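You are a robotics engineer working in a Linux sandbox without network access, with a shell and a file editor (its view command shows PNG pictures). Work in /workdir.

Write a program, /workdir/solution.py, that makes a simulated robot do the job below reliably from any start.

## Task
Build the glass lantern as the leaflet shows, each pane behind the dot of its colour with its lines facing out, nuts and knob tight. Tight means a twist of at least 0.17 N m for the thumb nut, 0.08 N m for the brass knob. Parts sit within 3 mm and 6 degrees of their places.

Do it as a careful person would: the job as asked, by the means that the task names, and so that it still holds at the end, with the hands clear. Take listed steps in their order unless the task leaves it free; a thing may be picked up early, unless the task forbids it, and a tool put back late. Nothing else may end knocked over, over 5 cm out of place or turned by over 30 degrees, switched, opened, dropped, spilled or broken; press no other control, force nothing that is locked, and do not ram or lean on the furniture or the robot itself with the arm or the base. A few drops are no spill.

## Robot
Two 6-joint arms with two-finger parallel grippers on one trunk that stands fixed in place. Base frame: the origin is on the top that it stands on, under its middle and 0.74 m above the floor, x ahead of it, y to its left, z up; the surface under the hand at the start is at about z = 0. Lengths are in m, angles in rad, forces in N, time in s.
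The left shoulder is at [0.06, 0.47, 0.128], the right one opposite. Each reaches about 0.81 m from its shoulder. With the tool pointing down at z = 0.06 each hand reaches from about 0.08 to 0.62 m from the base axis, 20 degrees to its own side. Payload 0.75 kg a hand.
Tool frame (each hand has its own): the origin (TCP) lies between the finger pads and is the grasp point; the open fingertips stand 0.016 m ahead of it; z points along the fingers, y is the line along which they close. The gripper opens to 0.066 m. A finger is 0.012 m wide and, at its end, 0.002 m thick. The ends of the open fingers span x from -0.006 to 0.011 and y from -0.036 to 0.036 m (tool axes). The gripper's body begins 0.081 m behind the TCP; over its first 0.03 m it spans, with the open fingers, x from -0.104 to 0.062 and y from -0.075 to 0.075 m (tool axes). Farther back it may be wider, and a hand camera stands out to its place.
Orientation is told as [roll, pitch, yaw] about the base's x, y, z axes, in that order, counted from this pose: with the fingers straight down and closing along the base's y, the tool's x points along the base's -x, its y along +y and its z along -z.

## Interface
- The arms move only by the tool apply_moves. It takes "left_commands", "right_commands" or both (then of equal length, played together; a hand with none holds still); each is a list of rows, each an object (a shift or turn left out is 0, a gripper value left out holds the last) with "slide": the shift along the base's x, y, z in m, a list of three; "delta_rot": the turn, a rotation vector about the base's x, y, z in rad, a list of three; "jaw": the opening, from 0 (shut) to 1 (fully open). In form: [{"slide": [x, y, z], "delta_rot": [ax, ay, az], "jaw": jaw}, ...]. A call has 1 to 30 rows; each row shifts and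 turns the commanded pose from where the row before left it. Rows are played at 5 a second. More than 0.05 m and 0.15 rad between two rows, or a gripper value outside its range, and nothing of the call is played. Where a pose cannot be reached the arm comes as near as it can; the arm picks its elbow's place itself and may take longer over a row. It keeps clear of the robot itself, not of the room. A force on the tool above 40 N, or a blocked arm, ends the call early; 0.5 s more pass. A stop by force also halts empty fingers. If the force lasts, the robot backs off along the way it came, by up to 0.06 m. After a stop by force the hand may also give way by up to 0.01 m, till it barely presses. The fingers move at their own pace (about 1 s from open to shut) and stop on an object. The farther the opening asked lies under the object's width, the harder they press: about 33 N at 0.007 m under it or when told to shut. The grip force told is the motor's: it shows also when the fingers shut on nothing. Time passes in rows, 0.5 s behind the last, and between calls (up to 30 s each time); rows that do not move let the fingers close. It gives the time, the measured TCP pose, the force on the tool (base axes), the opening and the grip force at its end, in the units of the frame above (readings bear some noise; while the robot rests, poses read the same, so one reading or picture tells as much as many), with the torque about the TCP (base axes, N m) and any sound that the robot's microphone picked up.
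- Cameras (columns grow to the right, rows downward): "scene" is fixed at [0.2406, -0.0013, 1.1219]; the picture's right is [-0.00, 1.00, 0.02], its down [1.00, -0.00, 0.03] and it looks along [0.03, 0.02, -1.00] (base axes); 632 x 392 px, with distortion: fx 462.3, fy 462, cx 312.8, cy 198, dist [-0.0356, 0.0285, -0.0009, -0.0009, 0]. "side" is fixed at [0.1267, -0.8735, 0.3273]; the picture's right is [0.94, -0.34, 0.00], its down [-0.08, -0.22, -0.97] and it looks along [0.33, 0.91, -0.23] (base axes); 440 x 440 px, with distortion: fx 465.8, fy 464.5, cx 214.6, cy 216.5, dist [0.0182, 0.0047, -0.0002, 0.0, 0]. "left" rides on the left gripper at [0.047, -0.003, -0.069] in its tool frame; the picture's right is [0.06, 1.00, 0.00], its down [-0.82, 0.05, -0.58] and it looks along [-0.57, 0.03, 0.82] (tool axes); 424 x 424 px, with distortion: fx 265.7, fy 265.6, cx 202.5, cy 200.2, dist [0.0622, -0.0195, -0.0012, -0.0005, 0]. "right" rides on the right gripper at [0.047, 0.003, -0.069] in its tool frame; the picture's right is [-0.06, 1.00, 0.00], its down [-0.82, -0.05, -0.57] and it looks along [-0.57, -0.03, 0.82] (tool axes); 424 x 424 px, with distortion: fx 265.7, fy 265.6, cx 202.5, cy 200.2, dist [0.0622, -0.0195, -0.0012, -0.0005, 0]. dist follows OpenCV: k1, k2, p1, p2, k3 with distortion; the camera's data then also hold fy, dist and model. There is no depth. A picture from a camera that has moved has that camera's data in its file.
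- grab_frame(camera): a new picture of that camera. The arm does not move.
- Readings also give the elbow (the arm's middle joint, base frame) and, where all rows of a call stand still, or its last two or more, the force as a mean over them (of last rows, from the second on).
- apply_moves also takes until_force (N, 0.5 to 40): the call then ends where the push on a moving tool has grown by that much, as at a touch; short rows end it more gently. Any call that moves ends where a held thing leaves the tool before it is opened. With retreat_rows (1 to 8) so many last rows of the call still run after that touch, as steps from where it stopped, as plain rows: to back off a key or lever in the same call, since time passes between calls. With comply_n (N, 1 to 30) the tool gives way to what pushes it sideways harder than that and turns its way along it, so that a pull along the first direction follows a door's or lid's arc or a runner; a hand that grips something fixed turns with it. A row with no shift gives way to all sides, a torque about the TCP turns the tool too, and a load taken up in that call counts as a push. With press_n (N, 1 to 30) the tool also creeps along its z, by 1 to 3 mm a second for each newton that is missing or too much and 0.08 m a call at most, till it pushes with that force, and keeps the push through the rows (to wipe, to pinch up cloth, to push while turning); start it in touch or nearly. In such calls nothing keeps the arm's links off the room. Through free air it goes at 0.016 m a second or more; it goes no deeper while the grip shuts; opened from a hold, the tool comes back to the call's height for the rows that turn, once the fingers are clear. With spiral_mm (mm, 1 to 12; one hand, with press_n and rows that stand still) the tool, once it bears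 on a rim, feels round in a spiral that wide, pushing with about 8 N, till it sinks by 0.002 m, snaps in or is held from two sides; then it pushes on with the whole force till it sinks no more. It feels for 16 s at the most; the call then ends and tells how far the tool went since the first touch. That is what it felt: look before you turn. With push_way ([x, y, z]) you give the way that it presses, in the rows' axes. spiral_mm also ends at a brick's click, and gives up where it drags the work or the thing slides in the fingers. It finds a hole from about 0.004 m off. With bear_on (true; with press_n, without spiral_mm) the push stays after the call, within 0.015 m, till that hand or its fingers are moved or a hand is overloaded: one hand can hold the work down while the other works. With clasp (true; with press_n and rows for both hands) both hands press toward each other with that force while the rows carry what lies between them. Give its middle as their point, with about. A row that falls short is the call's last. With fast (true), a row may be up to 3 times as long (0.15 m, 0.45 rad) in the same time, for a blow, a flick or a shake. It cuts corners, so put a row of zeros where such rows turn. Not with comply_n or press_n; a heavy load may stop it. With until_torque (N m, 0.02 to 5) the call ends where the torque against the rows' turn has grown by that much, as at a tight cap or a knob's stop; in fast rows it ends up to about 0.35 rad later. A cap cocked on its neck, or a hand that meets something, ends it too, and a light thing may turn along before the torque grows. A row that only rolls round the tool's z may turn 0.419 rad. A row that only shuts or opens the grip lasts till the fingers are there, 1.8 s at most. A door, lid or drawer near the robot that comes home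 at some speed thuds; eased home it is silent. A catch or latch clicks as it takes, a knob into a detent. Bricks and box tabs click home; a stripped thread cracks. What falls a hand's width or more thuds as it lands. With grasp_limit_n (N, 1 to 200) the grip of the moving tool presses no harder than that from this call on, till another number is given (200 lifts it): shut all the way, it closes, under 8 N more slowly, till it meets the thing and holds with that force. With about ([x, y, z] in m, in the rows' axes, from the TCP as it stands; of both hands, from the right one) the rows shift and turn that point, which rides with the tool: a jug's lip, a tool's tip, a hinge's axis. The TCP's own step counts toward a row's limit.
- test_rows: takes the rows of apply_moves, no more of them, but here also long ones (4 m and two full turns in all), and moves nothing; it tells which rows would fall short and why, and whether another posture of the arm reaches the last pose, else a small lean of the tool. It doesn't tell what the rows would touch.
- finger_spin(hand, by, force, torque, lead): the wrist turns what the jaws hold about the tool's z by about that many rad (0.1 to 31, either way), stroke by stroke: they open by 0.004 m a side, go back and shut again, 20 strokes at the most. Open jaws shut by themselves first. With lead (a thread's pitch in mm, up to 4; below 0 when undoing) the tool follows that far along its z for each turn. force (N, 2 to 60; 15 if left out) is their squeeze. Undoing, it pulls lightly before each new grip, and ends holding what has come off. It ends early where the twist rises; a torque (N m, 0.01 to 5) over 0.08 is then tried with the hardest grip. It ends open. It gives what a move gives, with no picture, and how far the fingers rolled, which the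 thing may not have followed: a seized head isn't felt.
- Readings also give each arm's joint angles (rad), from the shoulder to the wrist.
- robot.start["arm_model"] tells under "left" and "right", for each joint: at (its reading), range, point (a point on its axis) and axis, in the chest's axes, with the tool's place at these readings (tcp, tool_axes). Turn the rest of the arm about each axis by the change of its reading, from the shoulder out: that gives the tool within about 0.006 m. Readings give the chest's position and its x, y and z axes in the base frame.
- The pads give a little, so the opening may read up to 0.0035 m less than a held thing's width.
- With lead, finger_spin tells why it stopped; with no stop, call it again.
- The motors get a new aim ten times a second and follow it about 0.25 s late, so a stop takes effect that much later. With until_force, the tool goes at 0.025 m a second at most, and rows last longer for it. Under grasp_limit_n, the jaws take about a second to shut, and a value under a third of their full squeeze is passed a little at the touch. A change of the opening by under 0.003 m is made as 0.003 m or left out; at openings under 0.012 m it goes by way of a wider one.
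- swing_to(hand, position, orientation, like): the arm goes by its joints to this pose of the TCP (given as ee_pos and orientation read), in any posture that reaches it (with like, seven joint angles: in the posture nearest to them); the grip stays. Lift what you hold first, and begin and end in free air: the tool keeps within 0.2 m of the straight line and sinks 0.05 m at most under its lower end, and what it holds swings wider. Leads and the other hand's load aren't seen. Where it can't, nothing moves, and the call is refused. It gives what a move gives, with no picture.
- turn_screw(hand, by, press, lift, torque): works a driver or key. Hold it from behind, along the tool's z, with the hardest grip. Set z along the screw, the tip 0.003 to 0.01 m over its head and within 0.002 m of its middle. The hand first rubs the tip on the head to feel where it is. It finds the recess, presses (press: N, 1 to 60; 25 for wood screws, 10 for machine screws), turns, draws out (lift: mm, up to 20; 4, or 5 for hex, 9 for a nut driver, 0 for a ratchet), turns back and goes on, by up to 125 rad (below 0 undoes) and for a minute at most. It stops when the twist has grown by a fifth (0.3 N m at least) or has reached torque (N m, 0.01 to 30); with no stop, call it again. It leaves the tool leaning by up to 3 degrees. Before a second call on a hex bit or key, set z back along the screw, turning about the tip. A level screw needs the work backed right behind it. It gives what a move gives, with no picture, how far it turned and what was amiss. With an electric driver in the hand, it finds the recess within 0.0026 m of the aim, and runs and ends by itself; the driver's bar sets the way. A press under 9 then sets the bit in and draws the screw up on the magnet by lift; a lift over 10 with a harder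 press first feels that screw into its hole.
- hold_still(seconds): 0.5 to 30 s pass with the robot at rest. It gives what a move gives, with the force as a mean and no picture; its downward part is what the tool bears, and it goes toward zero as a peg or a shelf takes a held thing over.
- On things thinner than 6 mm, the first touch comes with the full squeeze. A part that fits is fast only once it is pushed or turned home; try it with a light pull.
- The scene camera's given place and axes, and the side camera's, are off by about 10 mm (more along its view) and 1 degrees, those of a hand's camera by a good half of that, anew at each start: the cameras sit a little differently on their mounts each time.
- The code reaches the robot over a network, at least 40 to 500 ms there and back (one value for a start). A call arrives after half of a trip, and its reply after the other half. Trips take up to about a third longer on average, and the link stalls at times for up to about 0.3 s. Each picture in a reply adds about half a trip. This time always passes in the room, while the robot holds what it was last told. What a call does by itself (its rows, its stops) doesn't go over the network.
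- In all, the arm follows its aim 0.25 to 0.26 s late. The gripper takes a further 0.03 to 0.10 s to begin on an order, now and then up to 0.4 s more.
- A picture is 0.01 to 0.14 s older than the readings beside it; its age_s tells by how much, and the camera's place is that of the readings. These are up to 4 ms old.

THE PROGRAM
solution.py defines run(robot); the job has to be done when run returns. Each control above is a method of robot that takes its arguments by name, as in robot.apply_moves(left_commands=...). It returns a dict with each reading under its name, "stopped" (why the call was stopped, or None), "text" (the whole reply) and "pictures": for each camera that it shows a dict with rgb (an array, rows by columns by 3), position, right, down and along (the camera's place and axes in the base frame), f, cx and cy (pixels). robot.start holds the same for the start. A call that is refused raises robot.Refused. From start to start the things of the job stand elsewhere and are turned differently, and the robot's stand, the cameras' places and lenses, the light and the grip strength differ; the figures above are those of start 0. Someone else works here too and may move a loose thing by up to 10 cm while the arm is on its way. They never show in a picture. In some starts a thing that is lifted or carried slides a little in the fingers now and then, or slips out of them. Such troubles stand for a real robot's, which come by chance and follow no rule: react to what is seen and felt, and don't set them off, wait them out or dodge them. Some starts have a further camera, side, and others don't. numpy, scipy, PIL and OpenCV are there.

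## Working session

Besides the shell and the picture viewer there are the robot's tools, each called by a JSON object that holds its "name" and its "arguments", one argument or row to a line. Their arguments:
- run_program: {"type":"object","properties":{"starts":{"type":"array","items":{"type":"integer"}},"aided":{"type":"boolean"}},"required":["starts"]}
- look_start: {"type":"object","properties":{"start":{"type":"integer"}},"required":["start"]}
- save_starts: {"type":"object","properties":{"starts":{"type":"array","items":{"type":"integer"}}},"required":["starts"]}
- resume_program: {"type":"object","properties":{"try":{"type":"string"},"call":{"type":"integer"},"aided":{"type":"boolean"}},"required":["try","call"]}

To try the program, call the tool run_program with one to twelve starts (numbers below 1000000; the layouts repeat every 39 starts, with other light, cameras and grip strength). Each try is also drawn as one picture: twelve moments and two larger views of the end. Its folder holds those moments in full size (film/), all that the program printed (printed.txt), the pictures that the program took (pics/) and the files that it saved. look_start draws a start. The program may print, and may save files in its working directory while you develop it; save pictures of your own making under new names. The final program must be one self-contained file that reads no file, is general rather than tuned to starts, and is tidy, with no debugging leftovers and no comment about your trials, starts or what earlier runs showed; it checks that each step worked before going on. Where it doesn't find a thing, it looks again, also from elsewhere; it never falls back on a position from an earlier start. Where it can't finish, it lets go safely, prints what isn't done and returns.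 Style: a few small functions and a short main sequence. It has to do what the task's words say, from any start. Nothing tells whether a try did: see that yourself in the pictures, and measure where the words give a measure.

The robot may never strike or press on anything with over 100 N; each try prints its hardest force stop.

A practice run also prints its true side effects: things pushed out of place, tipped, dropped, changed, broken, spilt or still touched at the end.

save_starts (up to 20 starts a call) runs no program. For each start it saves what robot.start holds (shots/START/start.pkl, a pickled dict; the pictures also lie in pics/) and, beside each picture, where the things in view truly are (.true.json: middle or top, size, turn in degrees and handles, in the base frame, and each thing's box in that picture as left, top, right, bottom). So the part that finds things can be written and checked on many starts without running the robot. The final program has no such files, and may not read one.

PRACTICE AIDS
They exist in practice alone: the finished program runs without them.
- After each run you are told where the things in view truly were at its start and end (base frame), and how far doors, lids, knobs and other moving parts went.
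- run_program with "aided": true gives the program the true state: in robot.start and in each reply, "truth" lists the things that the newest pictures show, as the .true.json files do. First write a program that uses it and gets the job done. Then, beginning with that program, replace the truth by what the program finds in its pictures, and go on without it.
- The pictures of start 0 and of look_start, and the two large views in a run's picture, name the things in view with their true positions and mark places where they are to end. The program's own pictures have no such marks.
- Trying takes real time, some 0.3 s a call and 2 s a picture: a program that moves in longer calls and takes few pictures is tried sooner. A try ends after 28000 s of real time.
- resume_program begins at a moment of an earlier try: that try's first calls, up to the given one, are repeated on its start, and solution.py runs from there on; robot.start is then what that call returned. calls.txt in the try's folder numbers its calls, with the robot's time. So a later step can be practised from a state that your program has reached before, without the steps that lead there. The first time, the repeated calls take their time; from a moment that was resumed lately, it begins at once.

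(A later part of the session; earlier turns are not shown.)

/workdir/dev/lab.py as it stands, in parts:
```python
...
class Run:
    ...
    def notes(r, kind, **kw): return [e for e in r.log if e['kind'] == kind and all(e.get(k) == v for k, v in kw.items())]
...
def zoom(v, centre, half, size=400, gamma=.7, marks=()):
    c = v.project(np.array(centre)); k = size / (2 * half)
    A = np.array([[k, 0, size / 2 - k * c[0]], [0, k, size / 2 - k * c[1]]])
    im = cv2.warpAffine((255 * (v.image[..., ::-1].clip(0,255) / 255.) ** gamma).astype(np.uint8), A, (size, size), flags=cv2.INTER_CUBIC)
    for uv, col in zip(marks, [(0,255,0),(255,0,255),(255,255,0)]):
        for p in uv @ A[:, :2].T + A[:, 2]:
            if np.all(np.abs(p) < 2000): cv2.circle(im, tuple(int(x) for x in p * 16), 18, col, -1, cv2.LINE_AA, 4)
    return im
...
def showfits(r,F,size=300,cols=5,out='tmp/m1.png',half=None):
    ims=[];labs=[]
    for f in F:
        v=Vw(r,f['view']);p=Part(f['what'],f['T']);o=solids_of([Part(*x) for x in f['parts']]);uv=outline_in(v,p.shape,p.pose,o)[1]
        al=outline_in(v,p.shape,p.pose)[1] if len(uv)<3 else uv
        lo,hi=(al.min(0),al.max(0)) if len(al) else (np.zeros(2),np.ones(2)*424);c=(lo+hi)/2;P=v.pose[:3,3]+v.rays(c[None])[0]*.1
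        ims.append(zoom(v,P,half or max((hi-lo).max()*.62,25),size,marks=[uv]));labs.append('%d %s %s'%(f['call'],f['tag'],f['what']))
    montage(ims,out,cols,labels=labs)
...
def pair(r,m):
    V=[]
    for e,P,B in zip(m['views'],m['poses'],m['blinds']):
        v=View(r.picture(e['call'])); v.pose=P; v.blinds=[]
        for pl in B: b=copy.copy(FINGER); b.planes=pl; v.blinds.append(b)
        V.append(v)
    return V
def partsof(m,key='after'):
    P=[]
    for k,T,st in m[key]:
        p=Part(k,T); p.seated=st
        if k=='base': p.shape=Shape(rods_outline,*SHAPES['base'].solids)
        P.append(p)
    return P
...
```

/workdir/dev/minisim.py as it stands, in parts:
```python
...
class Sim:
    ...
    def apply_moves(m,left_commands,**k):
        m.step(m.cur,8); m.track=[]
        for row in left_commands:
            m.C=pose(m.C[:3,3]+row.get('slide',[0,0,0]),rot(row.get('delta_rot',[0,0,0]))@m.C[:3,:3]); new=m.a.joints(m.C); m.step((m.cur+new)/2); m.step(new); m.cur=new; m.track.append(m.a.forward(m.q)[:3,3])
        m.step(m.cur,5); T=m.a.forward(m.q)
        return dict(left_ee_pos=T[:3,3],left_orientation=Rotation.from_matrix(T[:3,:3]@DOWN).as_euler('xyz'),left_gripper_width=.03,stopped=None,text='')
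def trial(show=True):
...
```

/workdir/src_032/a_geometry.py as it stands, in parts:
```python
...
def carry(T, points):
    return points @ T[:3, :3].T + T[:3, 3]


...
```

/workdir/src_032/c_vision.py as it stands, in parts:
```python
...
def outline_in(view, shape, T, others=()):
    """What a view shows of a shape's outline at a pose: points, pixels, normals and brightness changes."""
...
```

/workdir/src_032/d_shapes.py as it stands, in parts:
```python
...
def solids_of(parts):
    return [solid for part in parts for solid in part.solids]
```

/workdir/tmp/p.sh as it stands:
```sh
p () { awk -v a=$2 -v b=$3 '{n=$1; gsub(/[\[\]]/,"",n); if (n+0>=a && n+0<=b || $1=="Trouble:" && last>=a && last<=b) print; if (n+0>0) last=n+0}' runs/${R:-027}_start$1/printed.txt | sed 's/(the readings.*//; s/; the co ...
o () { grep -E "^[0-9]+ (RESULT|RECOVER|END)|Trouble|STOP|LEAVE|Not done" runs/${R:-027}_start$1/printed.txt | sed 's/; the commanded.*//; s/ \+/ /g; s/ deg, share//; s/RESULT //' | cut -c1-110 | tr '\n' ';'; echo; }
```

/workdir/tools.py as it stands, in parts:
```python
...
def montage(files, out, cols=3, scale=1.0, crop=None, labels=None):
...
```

```bash
cd /workdir; cat dev/dev.py; cat dev/lab.py; cat dev/surv.py
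```

```text
import sys as _sys
SKIP = globals().get('SKIP', ())
_O = {k: globals()[k] for k in 'run snap refit line_up plan spot_base read_table roll tighten find_lantern lane_for install shift_part study_base see_seated leave recover close_in adjust post_watcher lines_on match'.split()}


def err(G, T):
    return (np.r_[T[:3, 3] - G[:3, 3], six_of(T @ inv(G))[3:]] * MM).round(1)


def force(a):
    return np.round(a.reply[a.side + '_ft_force'], 1)


def snap(arm):
    v = _O['snap'](arm); note('view', tag=_sys._getframe(1).f_code.co_name, side=arm.side, q=arm.q, pose=v.pose, tcp=arm.tcp, opening=arm.opening); v.entry = LOG[-1]
    return v


def caller(n=2):
    f = _sys._getframe(n)
    while f.f_code.co_name in ('see_seated', 'is_seated', 'see_offset', '<lambda>', 'match'): f = f.f_back
    return f.f_code.co_name


def refit(bench, views, part, *a, **k):
    T, share = _O['refit'](bench, views, part, *a, **k); tag = _sys._getframe(1).f_code.co_name[4:] + '/' + caller(3)
    n = [len(outline_in(view, part.shape, T, solids_of(p for p in bench.parts if p is not part))[0]) for view in views]
    note('fit', tag=tag, what=part.kind, T0=part.pose, T=T, share=share, n=n, view=views[0].entry, args=a, parts=[(p.kind, p.pose) for p in bench.parts if p is not part])
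    print('  %d fit %s %s %.2f n%s' % (CALLS[0], tag, part.kind, share, n), *err(part.pose, T))
    return T, share


def adjust(views, parts, *a, **k):
    hits, H = _O['adjust'](views, parts, *a, **k); LAST[:] = hits
    return hits, H
LAST = []


def match(bench, views, body):
    part = body.things[0]; T0, B0, W0 = part.pose, bench.base.pose, views[1].pose; before = [(p.kind, p.pose, p.seated) for p in bench.parts]
    try: return _O['match'](bench, views, body)
    finally:
        S = locate(bench, part.seat); s, t = offset_of(part, S); hits = np.concatenate(LAST[1:]); M = upright(carry(S, part.seat.entry * Z))
        note('match', tag=caller(), what=part.kind, name=part.seat.name, index=bench.parts.index(part), before=before, after=[(p.kind, p.pose, p.seated) for p in bench.parts], W0=W0, body=body[1:], seat=S, entry=part.seat.entry,
             views=[v.entry for v in views], poses=[v.pose for v in views], blinds=[[b.planes for b in v.blinds] for v in views], share=share_of(LAST[0]), lshare=share_of(hits))
        print('  %d M %s %.2f/%d L %.2f/%d' % (CALLS[0], caller(), share_of(LAST[0]), len(LAST[0]), share_of(hits), len(hits)), 'off', *(s * 1e3).round(1), '%.1f' % np.degrees(t), 'tilt', *err(S, part.pose)[3:5],
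              '| part', *err(T0, part.pose)[:3], '| base', *err(B0, bench.base.pose)[[0, 1, 2, 5]], '| cam', *err(M, views[1].pose @ inv(W0) @ M)[:3])


def post_watcher(bench, arm, part):
    t = time.time(); _O['post_watcher'](bench, arm, part); w = bench.watcher; d = carry(locate(bench, part.seat), part.seat.entry * Z) - (w.tcp @ w.mount)[:3, 3]
    print('  %d WATCH %s d %.3f dip %.2f skew %.2f along %.2f lean %.2f' % (CALLS[0], w.side, norm(d), -np.arcsin(d[2] / norm(d)), wrap(bearing(d) - w.radial(part.pose[:3, 3])), heading(bearing(d)) @ arm.tcp[:3, 0], norm(lean_of(w.tcp))), '(%.1fs)' % (time.time() - t))


_feel = feel_down
def feel_down(arm, seat):
    ok = _feel(arm, seat); print('  %d FEEL' % CALLS[0], ok, *err(seat, arm.held.pose), force(arm)); return ok


def lines_on(view, T):
    m = _O['lines_on'](view, T); print('  %d LINES %.3f facing %.0f' % (CALLS[0], m, np.degrees(bearing(T[:3, 1])))); note('lines', view=view.entry, T=T, mark=m)
    return m


def spot_base(view, guess):
    T, share, H = _O['spot_base'](view, guess); print('  %d spot %.2f' % (CALLS[0], share), *err(guess, T), 'at', T[:2, 3].round(3))
    note('fit', tag='spot', what='base', T0=guess, T=T, share=share, n=0, view=view.entry, parts=[])
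    return T, share, H


def study_base(bench):
    _O['study_base'](bench); print('%d STUDIED' % CALLS[0], bench.base.pose[:2, 3], '%.0f' % np.degrees(bearing(bench.base.pose[:3, 0])), bench.dots)
    note('cal', cal=[(a.offsets, a.mount, a.bracket) for a in bench.arms], base=bench.base.pose)


def read_table(bench, survey):
    t = time.time()
    note('survey', views=[v.entry for v in survey.views], seated=[(p.kind, p.pose, p.colour) for p in bench.parts if p.seated]); e = LOG[-1]
    _O['read_table'](bench, survey)
    e['found'] = [(p.kind, p.pose, p.colour) for p in bench.parts if not p.seated]
    print('%d STOCK' % CALLS[0], {k: len(bench.loose(k)) + len(bench.seated(k)) - l.count for k, l in LOOKS.items() if len(bench.loose(k)) + len(bench.seated(k)) != l.count} or 'complete', '%.0fs' % (time.time() - t),
          *['%s(%d,%d,%d)' % (p.kind + 'L' * int(p.lying), *p.pose[:3, 3] * 1e3) for p in bench.parts if not p.seated and p.kind not in ('post', 'pane')])


def line_up(bench, arm, probe):
    h = _O['line_up'](bench, arm, probe); seat = arm.held.seat; S = locate(bench, seat); s, t = offset_of(arm.held, S)
    print('  %d LINED probe' % CALLS[0], probe[:2].round(1), 'off', ((s - Z * seat.entry) * 1e3).round(2), 'turn %.1f' % np.degrees(t), 'tilt', err(S, arm.held.pose)[3:5], force(arm))
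    return h


def plan(bench, part, *a):
    t = time.time(); w = _O['plan'](bench, part, *a)
    if w.arm: print('  %d plan %s %s %s cost %.2f lean %.2f q5 %.2f -> %.2f  (%.1fs)' % (CALLS[0], part.kind, part.colour or '', w.arm.side, w.cost, w.hold[2, 0], w.arm.joints(part.pose @ w.hold)[5], w.arm.joints(w.seat @ w.hold)[5], time.time() - t))
    else: print('  %d plan none' % CALLS[0], part.kind)
    return w


def roll(arm, angle, push, **k):
    q, T = arm.q, arm.tcp; ok = _O['roll'](arm, angle, push, **k)
    if angle: print('  %d roll %.2f did %.2f' % (CALLS[0], angle, arm.q[5] - q[5]), 'moved', ((arm.tcp - T)[:3, 3] * 1e3).round(1), 'torque %.2f' % arm.reply[arm.side + '_wrist_torque'][2], force(arm), arm.opening)
    return ok


def tighten(arm, stroke, thread):
    c, T, q0, ok = CALLS[0], arm.tcp, arm.q[5], None
    try: ok = _O['tighten'](arm, stroke, thread); return ok
    finally: print('  %d TIGHT' % CALLS[0], ok, 'push %.0f did %.2f/%.2f' % (thread.push, arm.q[5] - q0, stroke), 'moved', *((arm.tcp - T)[:3, 3] * 1e3).round(1), 'w %.1f' % (arm.opening * 1e3), 'M', *['%.0f' % (100 * q[arm.side + '_wrist_torque'][2]) for n, _, _, q in REPLIES[c + 1:]])


def find_lantern(bench, survey):
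    T = bench.base.pose; t = time.time(); _O['find_lantern'](bench, survey); print('  %d LANTERN' % CALLS[0], *err(T, bench.base.pose), '%.0fs' % (time.time() - t))


def close_in(bench, arm, part, hold, *a):
    try: _O['close_in'](bench, arm, part, hold, *a)
    finally: print('  %d grip %s opening %.4f' % (CALLS[0], part.kind, arm.opening), 'off', *err(np.eye(4), inv(part.pose @ hold) @ arm.tcp)[:3], 'h %.1f' % (offset_of(part, locate(bench, part.seat))[0][2] * 1e3) if part.seated else '')


def see_seated(bench, arm, part):
    share = _O['see_seated'](bench, arm, part)
    if _sys._getframe(2).f_code.co_name == 'leave':
        s, t = offset_of(part, locate(bench, part.seat)); print('%d RESULT' % CALLS[0], part.seat.name, (s * 1e3).round(1), '%.1f deg, share %.2f' % (np.degrees(t), share))
    return share


def lane_for(bench):
    l = _O['lane_for'](bench); print('%d LANE' % CALLS[0], l[0, :2].round(3), l[10, :2].round(3), l[-1, :2].round(3), 'over %.3f -> %.3f' % (overreach(bench, l[0]), overreach(bench, l[-1])), 'room %.3f' % (bench.room(l, *[p for p in bench.parts if p.pose[2, 3] < .006]).min() - BASE_RADIUS))
    return l


def shift_part(bench, part, *a):
    p = part.pose[:2, 3].copy(); _O['shift_part'](bench, part, *a); print('%d SHIFTED' % CALLS[0], part.kind, p.round(3), part.pose[:2, 3].round(3))


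def install(bench, seat):
    if seat.kind in SKIP: return
    print('%d ----' % CALLS[0], seat.name); _O['install'](bench, seat)


def recover(bench, *a):
    print('%d RECOVER' % CALLS[0]); _O['recover'](bench, *a)


def run(robot):
    robot = Proxy(robot)
    try: _O['run'](robot)
    except Exception: traceback.print_exc(file=_sys.stdout, limit=-4)
    dump(robot)
    print('%d END' % CALLS[0], ' ' * 1500)
import pickle, glob, numpy as np, cv2, sys
import solution as s
from solution import *
from tools import *
np.set_printoptions(precision=4, suppress=True, linewidth=170)
MM = np.array([1e3, 1e3, 1e3, 57.3, 57.3, 57.3])
class Run:
    def __init__(r, d):
        G = pickle.load(open(glob.glob(f'runs/{d}*/log.pkl')[0] if not d.endswith('.pkl') else d, 'rb')) if 'start' not in d else pickle.load(open(f'runs/{d}/log.pkl','rb'))
        r.log = G['log']; r.start = G['start']; r.replies = {n: (name, kw, q) for n, name, kw, q in G['replies']}
    def picture(r, call):
        p = dict(list(r.replies[call][2]['pictures'].values())[0]); p['rgb'] = cv2.imdecode(p['rgb'], 1); return p
    def notes(r, kind, **kw): return [e for e in r.log if e['kind'] == kind and all(e.get(k) == v for k, v in kw.items())]
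def canvas(v, sc=2, gamma=.7):
    return cv2.resize((255 * (v.image[..., ::-1].clip(0,255) / 255.) ** gamma).astype(np.uint8), None, fx=sc, fy=sc, interpolation=cv2.INTER_CUBIC)
def dots(im, uv, sc=2, col=(0, 255, 0), r=.9):
    for p in uv:
        if np.all(np.abs(p) < 2000): cv2.circle(im, tuple(int(x) for x in ((p + .5) * sc - .5) * 16), int(16*r), col, -1, cv2.LINE_AA, 4)
    return im
def overlay(v, shape, T, sc=2, im=None, col=(0,255,0)):
    return dots(canvas(v, sc) if im is None else im, outline_in(v, shape, T)[1], sc, col)
def zoom(v, centre, half, size=400, gamma=.7, marks=()):
    c = v.project(np.array(centre)); k = size / (2 * half)
    A = np.array([[k, 0, size / 2 - k * c[0]], [0, k, size / 2 - k * c[1]]])
    im = cv2.warpAffine((255 * (v.image[..., ::-1].clip(0,255) / 255.) ** gamma).astype(np.uint8), A, (size, size), flags=cv2.INTER_CUBIC)
    for uv, col in zip(marks, [(0,255,0),(255,0,255),(255,255,0)]):
        for p in uv @ A[:, :2].T + A[:, 2]:
            if np.all(np.abs(p) < 2000): cv2.circle(im, tuple(int(x) for x in p * 16), 18, col, -1, cv2.LINE_AA, 4)
    return im
def Vw(r,e):
    v=View(r.picture(e['call']));v.pose=e['pose'];v.blinds=fingers(inv(e['pose'])@e['tcp'],e['opening']);return v
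def showfits(r,F,size=300,cols=5,out='tmp/m1.png',half=None):
    ims=[];labs=[]
    for f in F:
        v=Vw(r,f['view']);p=Part(f['what'],f['T']);o=solids_of([Part(*x) for x in f['parts']]);uv=outline_in(v,p.shape,p.pose,o)[1]
        al=outline_in(v,p.shape,p.pose)[1] if len(uv)<3 else uv
        lo,hi=(al.min(0),al.max(0)) if len(al) else (np.zeros(2),np.ones(2)*424);c=(lo+hi)/2;P=v.pose[:3,3]+v.rays(c[None])[0]*.1
        ims.append(zoom(v,P,half or max((hi-lo).max()*.62,25),size,marks=[uv]));labs.append('%d %s %s'%(f['call'],f['tag'],f['what']))
    montage(ims,out,cols,labels=labs)
def survey_views(r):
    cal=r.notes('cal')[0]
    class R: start=r.start
    b=Bench(R)
    for a,(o,m,br) in zip(b.arms,cal['cal']): a.offsets,a.mount,a.bracket=o,m,br
    b.base=Part('base',cal['base']); b.parts.append(b.base)
    V={}
    for e in r.notes('view'):
        v=View(r.picture(e['call'])); a=b.arms[e['side']=='right']; v.told=v.pose; v.arm=a; v.raw=e['pose']
        tcp=a.forward(a.joints(v.told@inv(a.bracket))+a.offsets); v.pose=tcp@a.mount; v.blinds=fingers(tcp,e['opening']); v.call=e['call']
        V.setdefault(e['tag'],[]).append(v)
    return b,V
def pair(r,m):
    V=[]
    for e,P,B in zip(m['views'],m['poses'],m['blinds']):
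        v=View(r.picture(e['call'])); v.pose=P; v.blinds=[]
        for pl in B: b=copy.copy(FINGER); b.planes=pl; v.blinds.append(b)
        V.append(v)
    return V
def partsof(m,key='after'):
    P=[]
    for k,T,st in m[key]:
        p=Part(k,T); p.seated=st
        if k=='base': p.shape=Shape(rods_outline,*SHAPES['base'].solids)
        P.append(p)
    return P
def showmatch(r,M,size=450,cols=4,half=(.07,.09),which=(0,1),marks=True,out='tmp/m1.png',dz=0):
    ims=[];labs=[]
    for m in M:
        P=partsof(m); part=P[m['index']]; c=carry(m['seat'],(m['entry']+dz)*Z)
        for i,v in enumerate(pair(r,m)):
            if i not in which: continue
            U=[outline_in(v,p.shape,p.pose,solids_of(q for q in P if q is not p))[1] for p in [part]+[p for p in P if p.seated and p is not part and p.kind in('base','post','ring','cap')]]
            ims.append(zoom(v,c,min(212,half[i]*265/norm(v.pose[:3,3]-c)),size,marks=[U[0],np.vstack(U[1:])] if marks else [])); labs.append('%d %s %s'%(m['call'],m['tag'],m['name']))
    montage(ims,out,cols,labels=labs)
from dev.lab import *
def rebuild(r,e):
    """bench and survey for a logged survey note"""
    cal=[c for c in r.notes('cal') if c['call']<=e['call']][-1]
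    class R: start=r.start
    b=Bench(R)
    for a,(o,m,br) in zip(b.arms,cal['cal']): a.offsets,a.mount,a.bracket=o,m,br
    for k,T,c in e['seated']:
        p=b.base if k=='base' else Part(k,T,c)
        p.pose=T; p.seated=True; b.parts.append(p)
    S=Survey([Vw(r,v) for v in e['views']])
    return b,S
def taken(r,kind):
    F=[f for f in r.notes('fit') if f['what']==kind and f['tag'].startswith('standing/close_in')]
    out=[]
    for f in F[::-1]:
        if all(apart(f['T'],T)>.01 for _,T in out): out.append((f['call'],f['T']))
    return out
```

```bash
cd /workdir; . tmp/p.sh; export R=032; o 112; echo; o 118; ls runs/032_start112 runs/032_start112/film
```

```text
Trouble: no cup was found;287 RECOVER;Trouble: no cup was found;359 RECOVER;485 cup [ 0.7 -0. 1. ] 0.0 0.57;522 candle [0.9 1.5 0.9] 0.0 0.76;556 post 1 [-0.3 0.3 -0.4] -1.0 0.78;591 post 2 [-0.2 0.5 0.2] 2.7 0.62;626 post 3 [ 0.1 0.4 -0.5] 0.3 0.73;658 post 4 [ 0.5 -0.2 0.2] -0.4 0.87;692 post 5 [ 0.2 0.3 -0.5] -2.2 0.86;727 post 6 [ 0.3 -0.1 -1. ] 1.1 0.72;831 blue pane [-0. 0.1 0.7] 0.9 0.83;877 purple pane [ 0. -0.3 1.2] 1.1 0.65;934 red pane [ 0. 0.1 -0.2] -0.1 0.57;979 orange pane [-0. -0.6 0.1] 0.0 0.68;1026 yellow pane [ 0. -1. -0.] 0.4 0.50;1063 green pane [ 0. 0. -0.1] 0.7 0.67;1177 top ring [-0.7 0.2 0.3] 0.5 0.72;1386 thumb nut 1 [-0.1 0.7 0.5] 0.0 0.76;Trouble: the nut is no longer where it was seen;1439 RECOVER;Trouble: the nut is no longer as it was seen;1520 RECOVER;Trouble: the nut is no longer as it was seen;1594 RECOVER;1907 thumb nut 2 [-0.7 0.4 -0.2] 0.0 0.76;Trouble: no nut was found;1907 RECOVER;Trouble: the nut is no longer as it was seen;1982 RECOVER;Trouble: the nut is no longer as it was seen;2056 RECOVER;Trouble: the nut is no longer as it was seen;2130 RECOVER;Trouble: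 the nut is no longer as it was seen;2205 RECOVER;Trouble: the nut is no longer as it was seen;Not done: thumb nut 3, cap, knob;2285 END ;

262 cup [ 0.9 -0.2 -0.8] 0.0 0.70; [273] STOP apply_moves stopped in row 7 (right hand): the held thing left the tool;Trouble: stopped in row 7 (right hand): the held thing left the tool;273 RECOVER;373 candle [ 1.1 0.5 -0. ] 0.0 0.88;407 post 1 [-0.1 -0.3 -0.6] 0.7 0.82;441 post 2 [-0. 0.8 4.1] -4.1 0.66;Trouble: the post 2 is not in its place;441 RECOVER;454 post 2 [-0.2 0.7 4.7] 0.2 0.71;Trouble: the post 2 is not in its place;454 RECOVER;530 post 2 [0.1 0.6 1.2] -3.9 0.53;561 post 3 [ 0.7 1.2 -1.4] -0.4 0.82;594 post 4 [ 1.3 -0.4 -0.4] -0.7 0.86;628 post 5 [ 0.5 -0.3 -0.3] -0.3 0.99;663 post 6 [-0.6 -0.3 -0.2] 0.8 0.96;712 red pane [-0. 0.4 0.5] -0.3 0.88;861 orange pane [ 0. -0.4 0.1] 1.2 0.82;909 yellow pane [ 0. -0.4 0. ] 0.3 0.77;951 green pane [-0. -0. -0.6] -0.8 0.76;994 blue pane [ 0. 0.4 -0.1] 0.3 0.84;1062 purple pane [-0. 0.3 -0.1] -1.0 0.89;1090 top ring [ 0.4 -0.5 0.6] 0.3 0.86;1277 thumb nut 1 [ 0.9 -0.1 -0.3] 0.0 0.95; [1313] STOP apply_moves stopped in row 9 (right hand): the held thing left the tool;Trouble: stopped in row 9 (right hand): the held thing left the tool;1313 RECOVER;Trouble: there is no place to move the nut to;1384 RECOVER;Trouble: the left arm does not get there;1462 RECOVER;Trouble: the left arm does not get there;1538 RECOVER;Trouble: the left arm does not get there;1614 RECOVER;Trouble: the nut is no longer where it was seen;Not done: thumb nut 2, thumb nut 3, cap, knob;1701 END ;
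runs/032_start112:
calls.txt
film
film.png
log.pkl
pics
printed.txt
solution.py

runs/032_start112/film:
00_0s.png
01_98s.png
02_172s.png
03_409s.png
04_630s.png
05_1079s.png
06_1339s.png
07_1834s.png
08_2264s.png
09_3094s.png
10_3610s.png
11_4161s.png
```

```bash
cd /workdir; . tmp/p.sh; export R=032; W=150 p 112 1386 1445; echo; W=150 p 118 407 530
```

```text
 1386 M leave 0.76/106 L 0.74/465 off -0.1 0.7 0.5 0 tilt 0 0 | part -0.3 0.8 0.6
1386 RESULT thumb nut 1 [-0.1 0.7 0.5] 0 deg, share 0.76
1386 ---- thumb nut 2
 1386 plan none nut
 1386 plan none nut
 1386 plan nut left cost 0.01 lean 0.00 q5 0.46 -> -0.13 (0.2s)
 1386 plan nut right cost 0.42 lean 0.00 q5 -0.09 -> -0.08 (0.2s)
 1389 loose/take nut 0.85 n[64] -0.2 0 -2.9 0 0 0
 1392 loose/close_in nut 0.79 n[64] -0.1 -0.3 0.9 0 0 0
 1395 loose/close_in nut 0.69 n[64] -0.1 0.2 0.5 0 0 0
 1398 loose/close_in nut 0.72 n[64] 0.1 0.2 0.4 0 0 0
 1399 grip nut opening 0.0240 off 0 -0.6 0.4 
 1402 held/set_down nut 0.83 n[38] 0.8 -0.6 -0.9 -0.2 -0.1 0
 1406 FEEL True -0.4 -0.4 -4.7 -0.5 0.1 -0.3 [ 0.9 -1.7 -0.4]
 1409 loose/set_down nut 0.75 n[64] 0.4 1.7 1.6 0 0 0
1409 SHIFTED nut [0.239 0.351] [0.11 0.085]
 1409 plan nut right cost 0.42 lean 0.00 q5 -0.09 -> -0.08 (0.2s)
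 1412 loose/take nut 0.71 n[63] 0.8 2.3 -1.6 0 0 0
 1414 loose/close_in nut 0.60 n[63] 0 -0.6 0.8 0 0 0
 1417 loose/close_in nut 0.64 n[63] -0.6 -0.1 0.5 0 0 0
 1418 grip nut opening 0.0223 off 0.9 -1.5 3.9 
 1421 WATCH left d 0.251 dip 0.30 skew -1.01 along -0.85 lean 0.76 (5.0s)
 1423 M hover 0.74/55 L 0.75/322 off -3.8 2.6 41.9 0 tilt 1.0 -1.9 | part -0.2 -0.2 0.1
 1426 M line_up 0.81/54 L 0.71/286 off 0.3 -0.7 11.0 0 tilt 0.1 -0.6 | part 0.2 0.4 0.1
 1426 LINED probe [0. 0.] off [ 0.32 -0.72 1.96] turn 0 tilt [ 0.1 -0.6] [1. 2.7 6. ]
 1429 roll 5.19 did 5.18 moved [-1.6 -3.1 -3.2] torque 0.09 [-6.5 -9.2 1.7] 0.0223
 1431 M start_thread 0.43/53 L 0.75/230 off -3.6 -0.4 0.8 0 tilt 2.3 0.2 | part -0.7 -0.5 -0.6
 1431 held/start_thread nut 0.52 n[35, 19] 0 1.5 4.9 4.5 -0.5 -0.1
 1431 M start_thread 0.54/55 L 0.75/243 off -2.0 -0.9 5.9 0 tilt 5.3 -2.0 | part 0.3 0.6 0.6
 1439 M close_in 0.17/129 L 0.72/268 off 0.2 -0.2 7.9 0 tilt 0 0 | part 0.2 -0.5 1.3
 1439 grip nut opening 0.0394 off -2.7 -2.8 12.5 h 7.9
Trouble: the nut is no longer where it was seen
1439 RECOVER

 407 M leave 0.82/254 L 0.89/179 off -0.1 -0.3 -0.6 0.7 tilt 0 0 | part 0 0.5 -0.6
407 RESULT post 1 [-0.1 -0.3 -0.6] 0.7 deg, share 0.82
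407 ---- post 2
 407 plan post left cost 0.13 lean 0.00 q5 2.50 -> 0.09 (0.2s)
 407 plan post left cost 0.05 lean 0.00 q5 2.48 -> -0.17 (0.1s)
 407 plan post left cost 0.05 lean 0.00 q5 1.85 -> -0.43 (0.1s)
 407 plan post left cost 0.13 lean 0.00 q5 2.55 -> -0.17 (0.2s)
 407 plan post left cost 0.04 lean 0.00 q5 1.48 -> -0.43 (0.1s)
 410 loose/take post 0.66 n[119] 0 0.5 -3.1 0 0 2.5
 413 loose/close_in post 0.63 n[118] -0.1 -0.4 0.3 0 0 -1.7
 416 loose/close_in post 0.62 n[119] 0.2 -0.3 -0.2 0 0 2.0
 417 grip post opening 0.0225 off -0.6 -0.2 2.0 
 420 WATCH right d 0.226 dip 0.30 skew -0.25 along 0.28 lean 0.77 (2.6s)
 422 M hover 0.63/137 L 0.88/581 off 0.5 -0.3 154.1 -1.0 tilt 0.5 0.2 | part -0.4 1.0 0.4
 422 held/hover post 0.64 n[98, 38] 0 0 0.1 0 0 -0.3
 422 M hover 0.66/154 L 0.87/579 off 0 -0.6 154.6 -1.2 tilt 0.6 0.1 | part -0.4 0.4 0.4
 425 M line_up 0.68/154 L 0.87/538 off -0.4 0.2 125.1 0.2 tilt 0.1 -0.1 | part 0 -0.1 0
 425 held/line_up post 0.69 n[99, 55] 0 0 0 0 0 0.1
 425 M line_up 0.68/154 L 0.87/537 off -0.5 0.2 125.0 0.3 tilt 0.2 0 | part -0.1 0.1 0.1
 425 LINED probe [0. 0.] off [-0.51 0.23 2. ] turn 0.3 tilt [ 0.2 -0. ] [ 6.7 -20.7 7.6]
 428 M lower 0.66/153 L 0.88/522 off -1.0 0.2 114.2 -0.5 tilt 0 0 | part 0 -0.2 0
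 431 M lower 0.64/151 L 0.87/513 off -0.3 -0.2 94.6 -1.3 tilt -0.2 0.1 | part -0.4 0.1 0.2
 434 M lower 0.66/131 L 0.87/460 off 0.3 0.6 3.1 0 tilt -0.2 -0.5 | part -0.7 1.5 0.5
 437 M lower 0.66/129 L 0.86/455 off 0.7 0.9 2.5 0.6 tilt -0.5 -0.5 | part 0.3 0.1 0.2
 441 M leave 0.66/160 L 0.84/619 off 0 0.8 4.1 -4.1 tilt 0 0 | part 1.0 0.5 3.3
441 RESULT post 2 [-0. 0.8 4.1] -4.1 deg, share 0.66
Trouble: the post 2 is not in its place
441 RECOVER
 449 WATCH right d 0.250 dip 0.30 skew 0.50 along 0.83 lean 0.77 (2.4s)
 451 M stayed 0.72/227 L 0.86/688 off -0.1 0.6 4.6 -3.2 tilt 0 0 | part 0.7 0.3 4.7
451 ---- post 2
 454 M leave 0.71/232 L 0.85/738 off -0.2 0.7 4.7 0.2 tilt 0 0 | part 0.6 0.5 4.4
454 RESULT post 2 [-0.2 0.7 4.7] 0.2 deg, share 0.71
Trouble: the post 2 is not in its place
454 RECOVER
 526 LANTERN -0.1 -0.2 0 0 0 0.1 1s
526 STOCK complete 39s ring(519,384,13) cap(66,-182,0) nut(244,290,14) nut(241,230,14) nut(239,338,11) knob(448,-240,-1)
526 ---- post 2
 528 WATCH right d 0.201 dip 0.29 skew -0.25 along -0.52 lean 0.77 (3.2s)
 530 M leave 0.53/117 L 0.85/304 off 0.1 0.6 1.2 -3.9 tilt 0 0 | part 0.8 0.2 1.3
530 RESULT post 2 [0.1 0.6 1.2] -3.9 deg, share 0.53
530 ---- post 3
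 530 plan post left cost 0.17 lean 0.12 q5 -0.12 -> 2.54 (0.1s)
 530 plan post left cost 0.18 lean 0.12 q5 -0.28 -> 1.99 (0.1s)
 530 plan post left cost 0.19 lean 0.12 q5 -0.74 -> 1.99 (0.1s)
 530 plan post left cost 0.18 lean 0.12 q5 -0.35 -> 1.99 (0.1s)
```

```bash
cd /workdir; . tmp/p.sh; export R=032; W=170 p 118 1277 1701 | grep -v "^ *[0-9]* LANTERN"
```

```text
 1277 M leave 0.95/102 L 0.91/358 off 0.9 -0.1 -0.3 0 tilt 0 0 | part 0.1 0.7 -0.2
1277 RESULT thumb nut 1 [ 0.9 -0.1 -0.3] 0 deg, share 0.95
1277 ---- thumb nut 2
 1277 plan none nut
 1277 plan none nut
 1277 plan nut left cost 0.04 lean 0.00 q5 -0.14 -> 1.96 (0.2s)
 1277 plan nut right cost 0.44 lean 0.00 q5 -0.88 -> -0.03 (0.2s)
 1280 loose/take nut 0.88 n[64] 0.9 -2.0 -2.9 0 0 0
 1283 loose/close_in nut 0.75 n[65] -0.1 -0.4 0.2 0 0 0
 1286 loose/close_in nut 0.68 n[65] -0.7 0.4 1.9 0 0 0
 1290 loose/close_in nut 0.66 n[64] 0.1 -0.2 -0.5 0 0 0
 1291 grip nut opening 0.0241 off 0.9 1.0 1.7 
 1294 held/set_down nut 0.55 n[35] 1.3 0.2 4.3 -1.9 -7.7 0
 1297 FEEL True 0.3 0.2 4.4 -0.4 -0.1 0.5 [-0.2 3.5 -4. ]
 1300 loose/set_down nut 0.69 n[65] -2.9 0.8 -3.2 0 0 0
1300 SHIFTED nut [0.242 0.231] [0.107 0.069]
 1300 plan nut right cost 0.43 lean 0.00 q5 -0.36 -> -0.03 (0.2s)
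 1304 loose/take nut 0.89 n[64] -0.4 2.1 -1.1 0 0 0
 1307 loose/close_in nut 0.73 n[64] 0.1 0 -0.8 0 0 0
 1310 loose/close_in nut 0.76 n[64] -0.2 0 0.5 0 0 0
 1311 grip nut opening 0.0239 off 0.7 2.3 2.7 
 [1313] STOP apply_moves stopped in row 9 (right hand): the held thing left the tool
Trouble: stopped in row 9 (right hand): the held thing left the tool
1313 RECOVER
1384 STOCK complete 21s cap(67,-182,1) nut(239,338,13) knob(448,-240,-1) nutL(34,69,11)
1384 ---- thumb nut 2
 1384 plan none nut
 1384 plan none nut
 1384 plan none nut
 1384 plan none nut
 1384 plan none nut
 1384 plan none nut
 1384 plan none nut
 1384 plan none nut
 1384 plan none nut
 1384 plan none nut
 1384 plan none nut
 1384 plan none nut
 1384 plan none nut
 1384 plan none nut
 1384 plan none nut
 1384 plan none nut
Trouble: there is no place to move the nut to
1384 RECOVER
1456 STOCK complete 18s cap(66,-182,-1) nut(238,338,14) knob(448,-240,0) nutL(21,66,10)
1456 ---- thumb nut 2
 1456 plan nut left cost 1.07 lean 0.85 q5 2.01 -> -0.77 (0.8s)
 1456 plan nut left cost 1.06 lean 0.85 q5 2.01 -> 0.30 (0.7s)
 1456 plan nut left cost 1.05 lean 0.85 q5 2.01 -> -0.05 (0.7s)
 1461 loose/take nut 0.66 n[66] 0.1 -2.8 3.1 0 0 4.4
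 1462 grip nut opening 0.0482 off -19.2 -1.1 -31.5 
Trouble: the left arm does not get there
1462 RECOVER
1533 STOCK complete 22s cap(67,-182,0) nut(238,339,13) knob(448,-240,-1) nutL(23,65,13)
1533 ---- thumb nut 2
 1533 plan nut left cost 0.92 lean 0.85 q5 1.95 -> -0.77 (0.8s)
 1533 plan nut left cost 0.91 lean 0.85 q5 1.95 -> 0.30 (0.7s)
 1537 loose/take nut 0.68 n[65] -4.5 -1.8 -2.8 0 0 -2.9
 1538 grip nut opening 0.0484 off -19.0 -0.3 -35.5 
Trouble: the left arm does not get there
1538 RECOVER
1609 STOCK complete 29s cap(67,-182,0) nut(239,338,3) knob(448,-240,-1) nutL(22,65,12)
1609 ---- thumb nut 2
 1609 plan nut left cost 0.92 lean 0.85 q5 1.96 -> -0.77 (0.8s)
 1609 plan nut left cost 0.91 lean 0.85 q5 1.96 -> 0.30 (0.7s)
 1613 loose/take nut 0.62 n[65] -1.9 -2.1 0.7 0 0 0.2
 1614 grip nut opening 0.0465 off -18.0 -2.3 -33.8 
Trouble: the left arm does not get there
1614 RECOVER
1685 STOCK complete 28s cap(66,-182,0) nut(239,338,2) knob(448,-240,-1) nutL(241,341,12)
1685 ---- thumb nut 2
 1685 plan nut left cost 0.84 lean 0.97 q5 -1.95 -> -0.08 (0.5s)
 1685 plan nut left cost 0.84 lean 0.97 q5 -1.95 -> -0.01 (0.5s)
 1689 loose/take nut 0.50 n[62] -0.4 -1.4 10.4 0 0 1.6
 1692 loose/close_in nut 0.49 n[60] 0.9 0.7 -1.8 0 0 2.9
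 1695 loose/close_in nut 0.37 n[58] 0.6 0.8 -1.1 0 0 1.4
 1695 grip nut opening 0.0476 off 0.6 1.0 -2.0 
Trouble: the nut is no longer where it was seen
1701 END 
```

```bash
cd /workdir; cat > tmp/a.py <<'E'
from dev.lab import *
r=Run('032_start118')
for c in (1313,1458,1459,1460,1461,1462,1538,1614):
    n,kw,q=r.replies[c]; print(c,n,q['text'][:330].replace('\n',' | '),q['left_ee_pos'],q['left_orientation']);print()
F=[f for f in r.notes('fit') if 1280<=f['call']<=1695]
showfits(r,F[4:],size=280,cols=5,half=60)
E
./py tmp/a.py
```

```text
1313 apply_moves time: 2109.4 | left_ee_pos: [0.2521, 0.5524, 0.2843] | left_orientation: [0.019, 0.003, -0.043] | left_ft_force: [-1.2, -0.8, -2.5] | left_wrist_torque: [0.15, -0.26, -0.02] | left_gripper_width: 0.0659 | left_finger_force: 0.0 | left_joint angles: [-0.387, -0.478, 0.0, 1.84, -0.019, 1.777, -0.436] | left_elbow: [-0.0191, 0.438, 0.422] | right_ee [0.2521, 0.5524, 0.2843] [0.019, 0.003, -0.043]

1458 apply_moves time: 2387.2 | left_ee_pos: [0.2536, 0.5544, 0.2838] | left_orientation: [0.021, -0.004, -0.043] | left_ft_force: [-0.5, 0.0, -0.5] | left_mean force: [-0.63, -0.02, -0.02] | left_wrist_torque: [0.01, 0.01, 0.0] | left_gripper_width: 0.0659 | left_finger_force: 0.1 | left_joint angles: [-0.394, -0.476, 0.0, 1.84, -0.017, 1.766, -0.442] | left_elb [0.2536, 0.5544, 0.2838] [0.021, -0.004, -0.043]

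1459 apply_moves time: 2394.4 | left_ee_pos: [0.0353, 0.0693, 0.0695] | left_orientation: [0.03, -0.53, -3.035] | left_ft_force: [0.3, -1.0, 5.4] | left_wrist_torque: [0.19, 0.04, -0.18] | left_gripper_width: 0.0482 | left_finger_force: 0.0 | left_joint angles: [1.377, 0.269, 0.0, 1.864, 0.602, 1.107, -1.953] | left_elbow: [0.0859, 0.3351, 0.401] | right_ee_pos:  [0.0353, 0.0693, 0.0695] [0.03, -0.53, -3.035]

1460 apply_moves time: 2395.2 | left_ee_pos: [0.0357, 0.0698, 0.0689] | left_orientation: [0.028, -0.53, -3.033] | left_ft_force: [1.1, 2.1, 3.2] | left_mean force: [0.39, 2.04, 3.17] | left_wrist_torque: [-0.05, 0.11, -0.01] | left_gripper_width: 0.0482 | left_finger_force: 0.1 | left_joint angles: [1.377, 0.271, 0.0, 1.864, 0.6, 1.107, -1.951] | left_elbow: [0. [0.0357, 0.0698, 0.0689] [0.028, -0.53, -3.033]
Traceback (most recent call last):
  File "/workdir/tmp/a.py", line 4, in <module>
    n,kw,q=r.replies[c]; print(c,n,q['text'][:330].replace('\n',' | '),q['left_ee_pos'],q['left_orientation']);print()
                                                                       ~^^^^^^^^^^^^^^^
KeyError: 'left_ee_pos'
```

View /workdir/tmp/m1.png

```text
The path /workdir/tmp/m1.png does not exist. Please provide a valid path.
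```

```bash
cd /workdir; cat > tmp/a.py <<'E'
from dev.lab import *
r=Run('032_start118')
for c in (1462,1538,1614):
    n,kw,q=r.replies[c]; t=q['text']; print(c,n,[l for l in t.split('\n') if not l.startswith(('left_','right_'))],q['left_ee_pos'],q['left_orientation']);print()
F=[f for f in r.notes('fit') if 1280<=f['call']<=1695]
showfits(r,F[4:],size=280,cols=5,half=60)
E
./py tmp/a.py
```

```text
1462 apply_moves ['time: 2397.3', "left hand out of reach, approached as far as the arm can: row 2 (row 2: the arm would meet the robot's body; short by 0.007 m and 0.035 rad)", "left joints allow a turn about the tool's z of: [0.0, -3.316]", 'chest position: [0.0, 0.0, 0.1281]', 'chest axes: [[1.0, 0.0, 0.0], [0.0, 1.0, 0.0], [0.0, 0.0, 1.0]]'] [0.0356, 0.0685, 0.0607] [0.021, -0.529, -2.993]

1538 apply_moves ['time: 2598.0', "left hand out of reach, approached as far as the arm can: row 2 (row 2: the arm would meet the robot's body; short by 0.01 m and 0.017 rad)", "left joints allow a turn about the tool's z of: [1.047, -4.887]", 'chest position: [0.0, 0.0, 0.1281]', 'chest axes: [[1.0, 0.0, 0.0], [0.0, 1.0, 0.0], [0.0, 0.0, 1.0]]'] [0.0357, 0.0674, 0.061] [0.033, -0.532, -2.952]

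1614 apply_moves ['time: 2767.1', "left hand out of reach, approached as far as the arm can: row 2 (row 2: the arm would meet the robot's body; short by 0.008 m and 0.0 rad)", "left joints allow a turn about the tool's z of: [1.047, -4.887]", 'chest position: [0.0, 0.0, 0.1281]', 'chest axes: [[1.0, 0.0, 0.0], [0.0, 1.0, 0.0], [0.0, 0.0, 1.0]]'] [0.0368, 0.0702, 0.0613] [0.026, -0.529, -2.934]
```

View /workdir/tmp/m1.png

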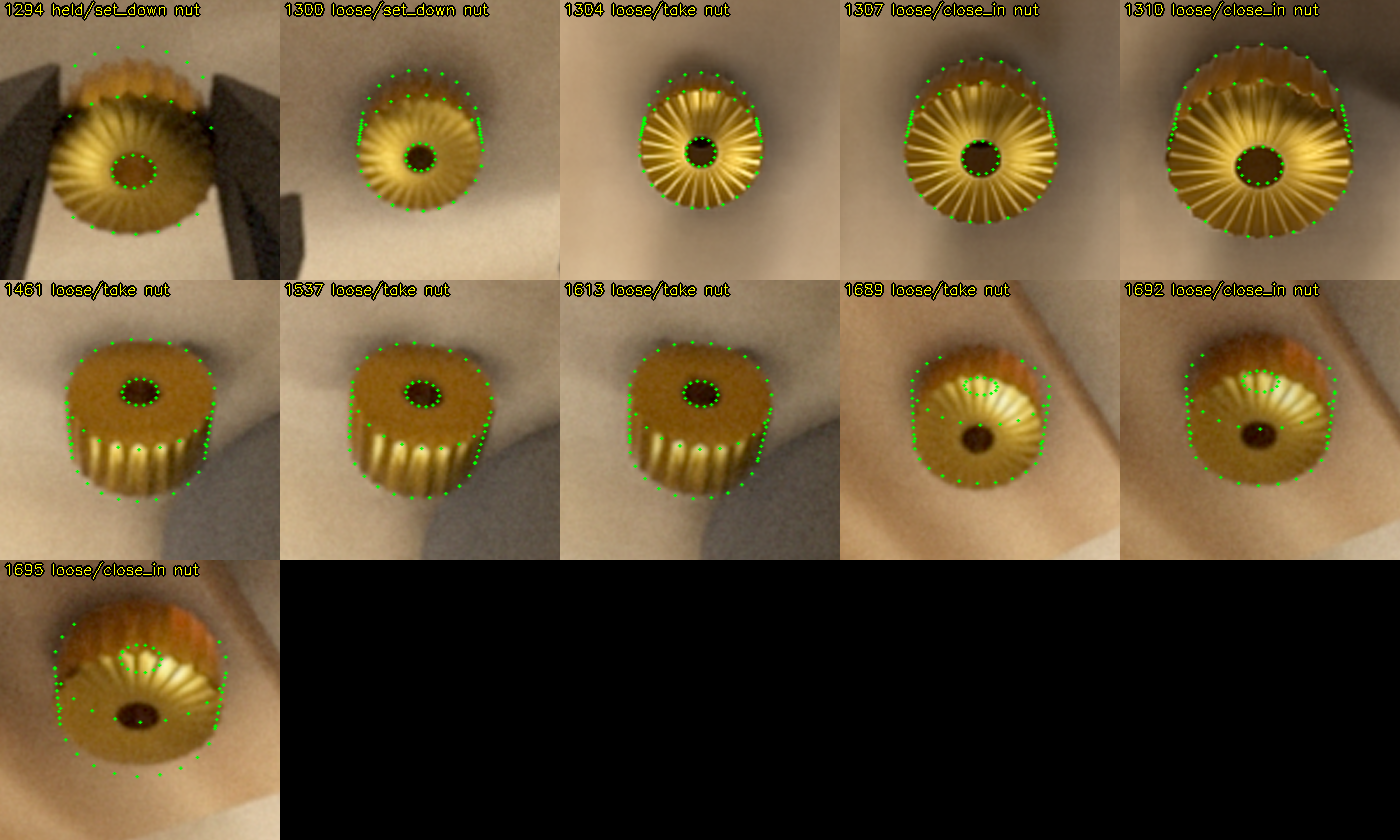

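```bash
cd /workdir; cat > tmp/a.py <<'E'
from dev.lab import *
r=Run('032_start118')
M=[m for m in r.notes('match') if m['call'] in (437,441,454,530)]
ims=[];labs=[]
for m in M:
    P=partsof(m); part=P[m['index']]
    for i,v in enumerate(pair(r,m)):
        U=[outline_in(v,p.shape,p.pose,solids_of(q for q in P if q is not p))[1] for p in [part]+[p for p in P if p.seated and p is not part and p.kind in('base','post','ring','cap')]]
        c=carry(m['seat'],(0.06 if i else 0.07)*Z)
        ims.append(zoom(v,c,110 if i else 130,480,marks=[U[0],np.vstack(U[1:])])); labs.append('%d %s'%(m['call'],m['tag']))
montage(ims,'tmp/m1.png',4,labels=labs)
E
./py tmp/a.py
```

```text
(no output)
```

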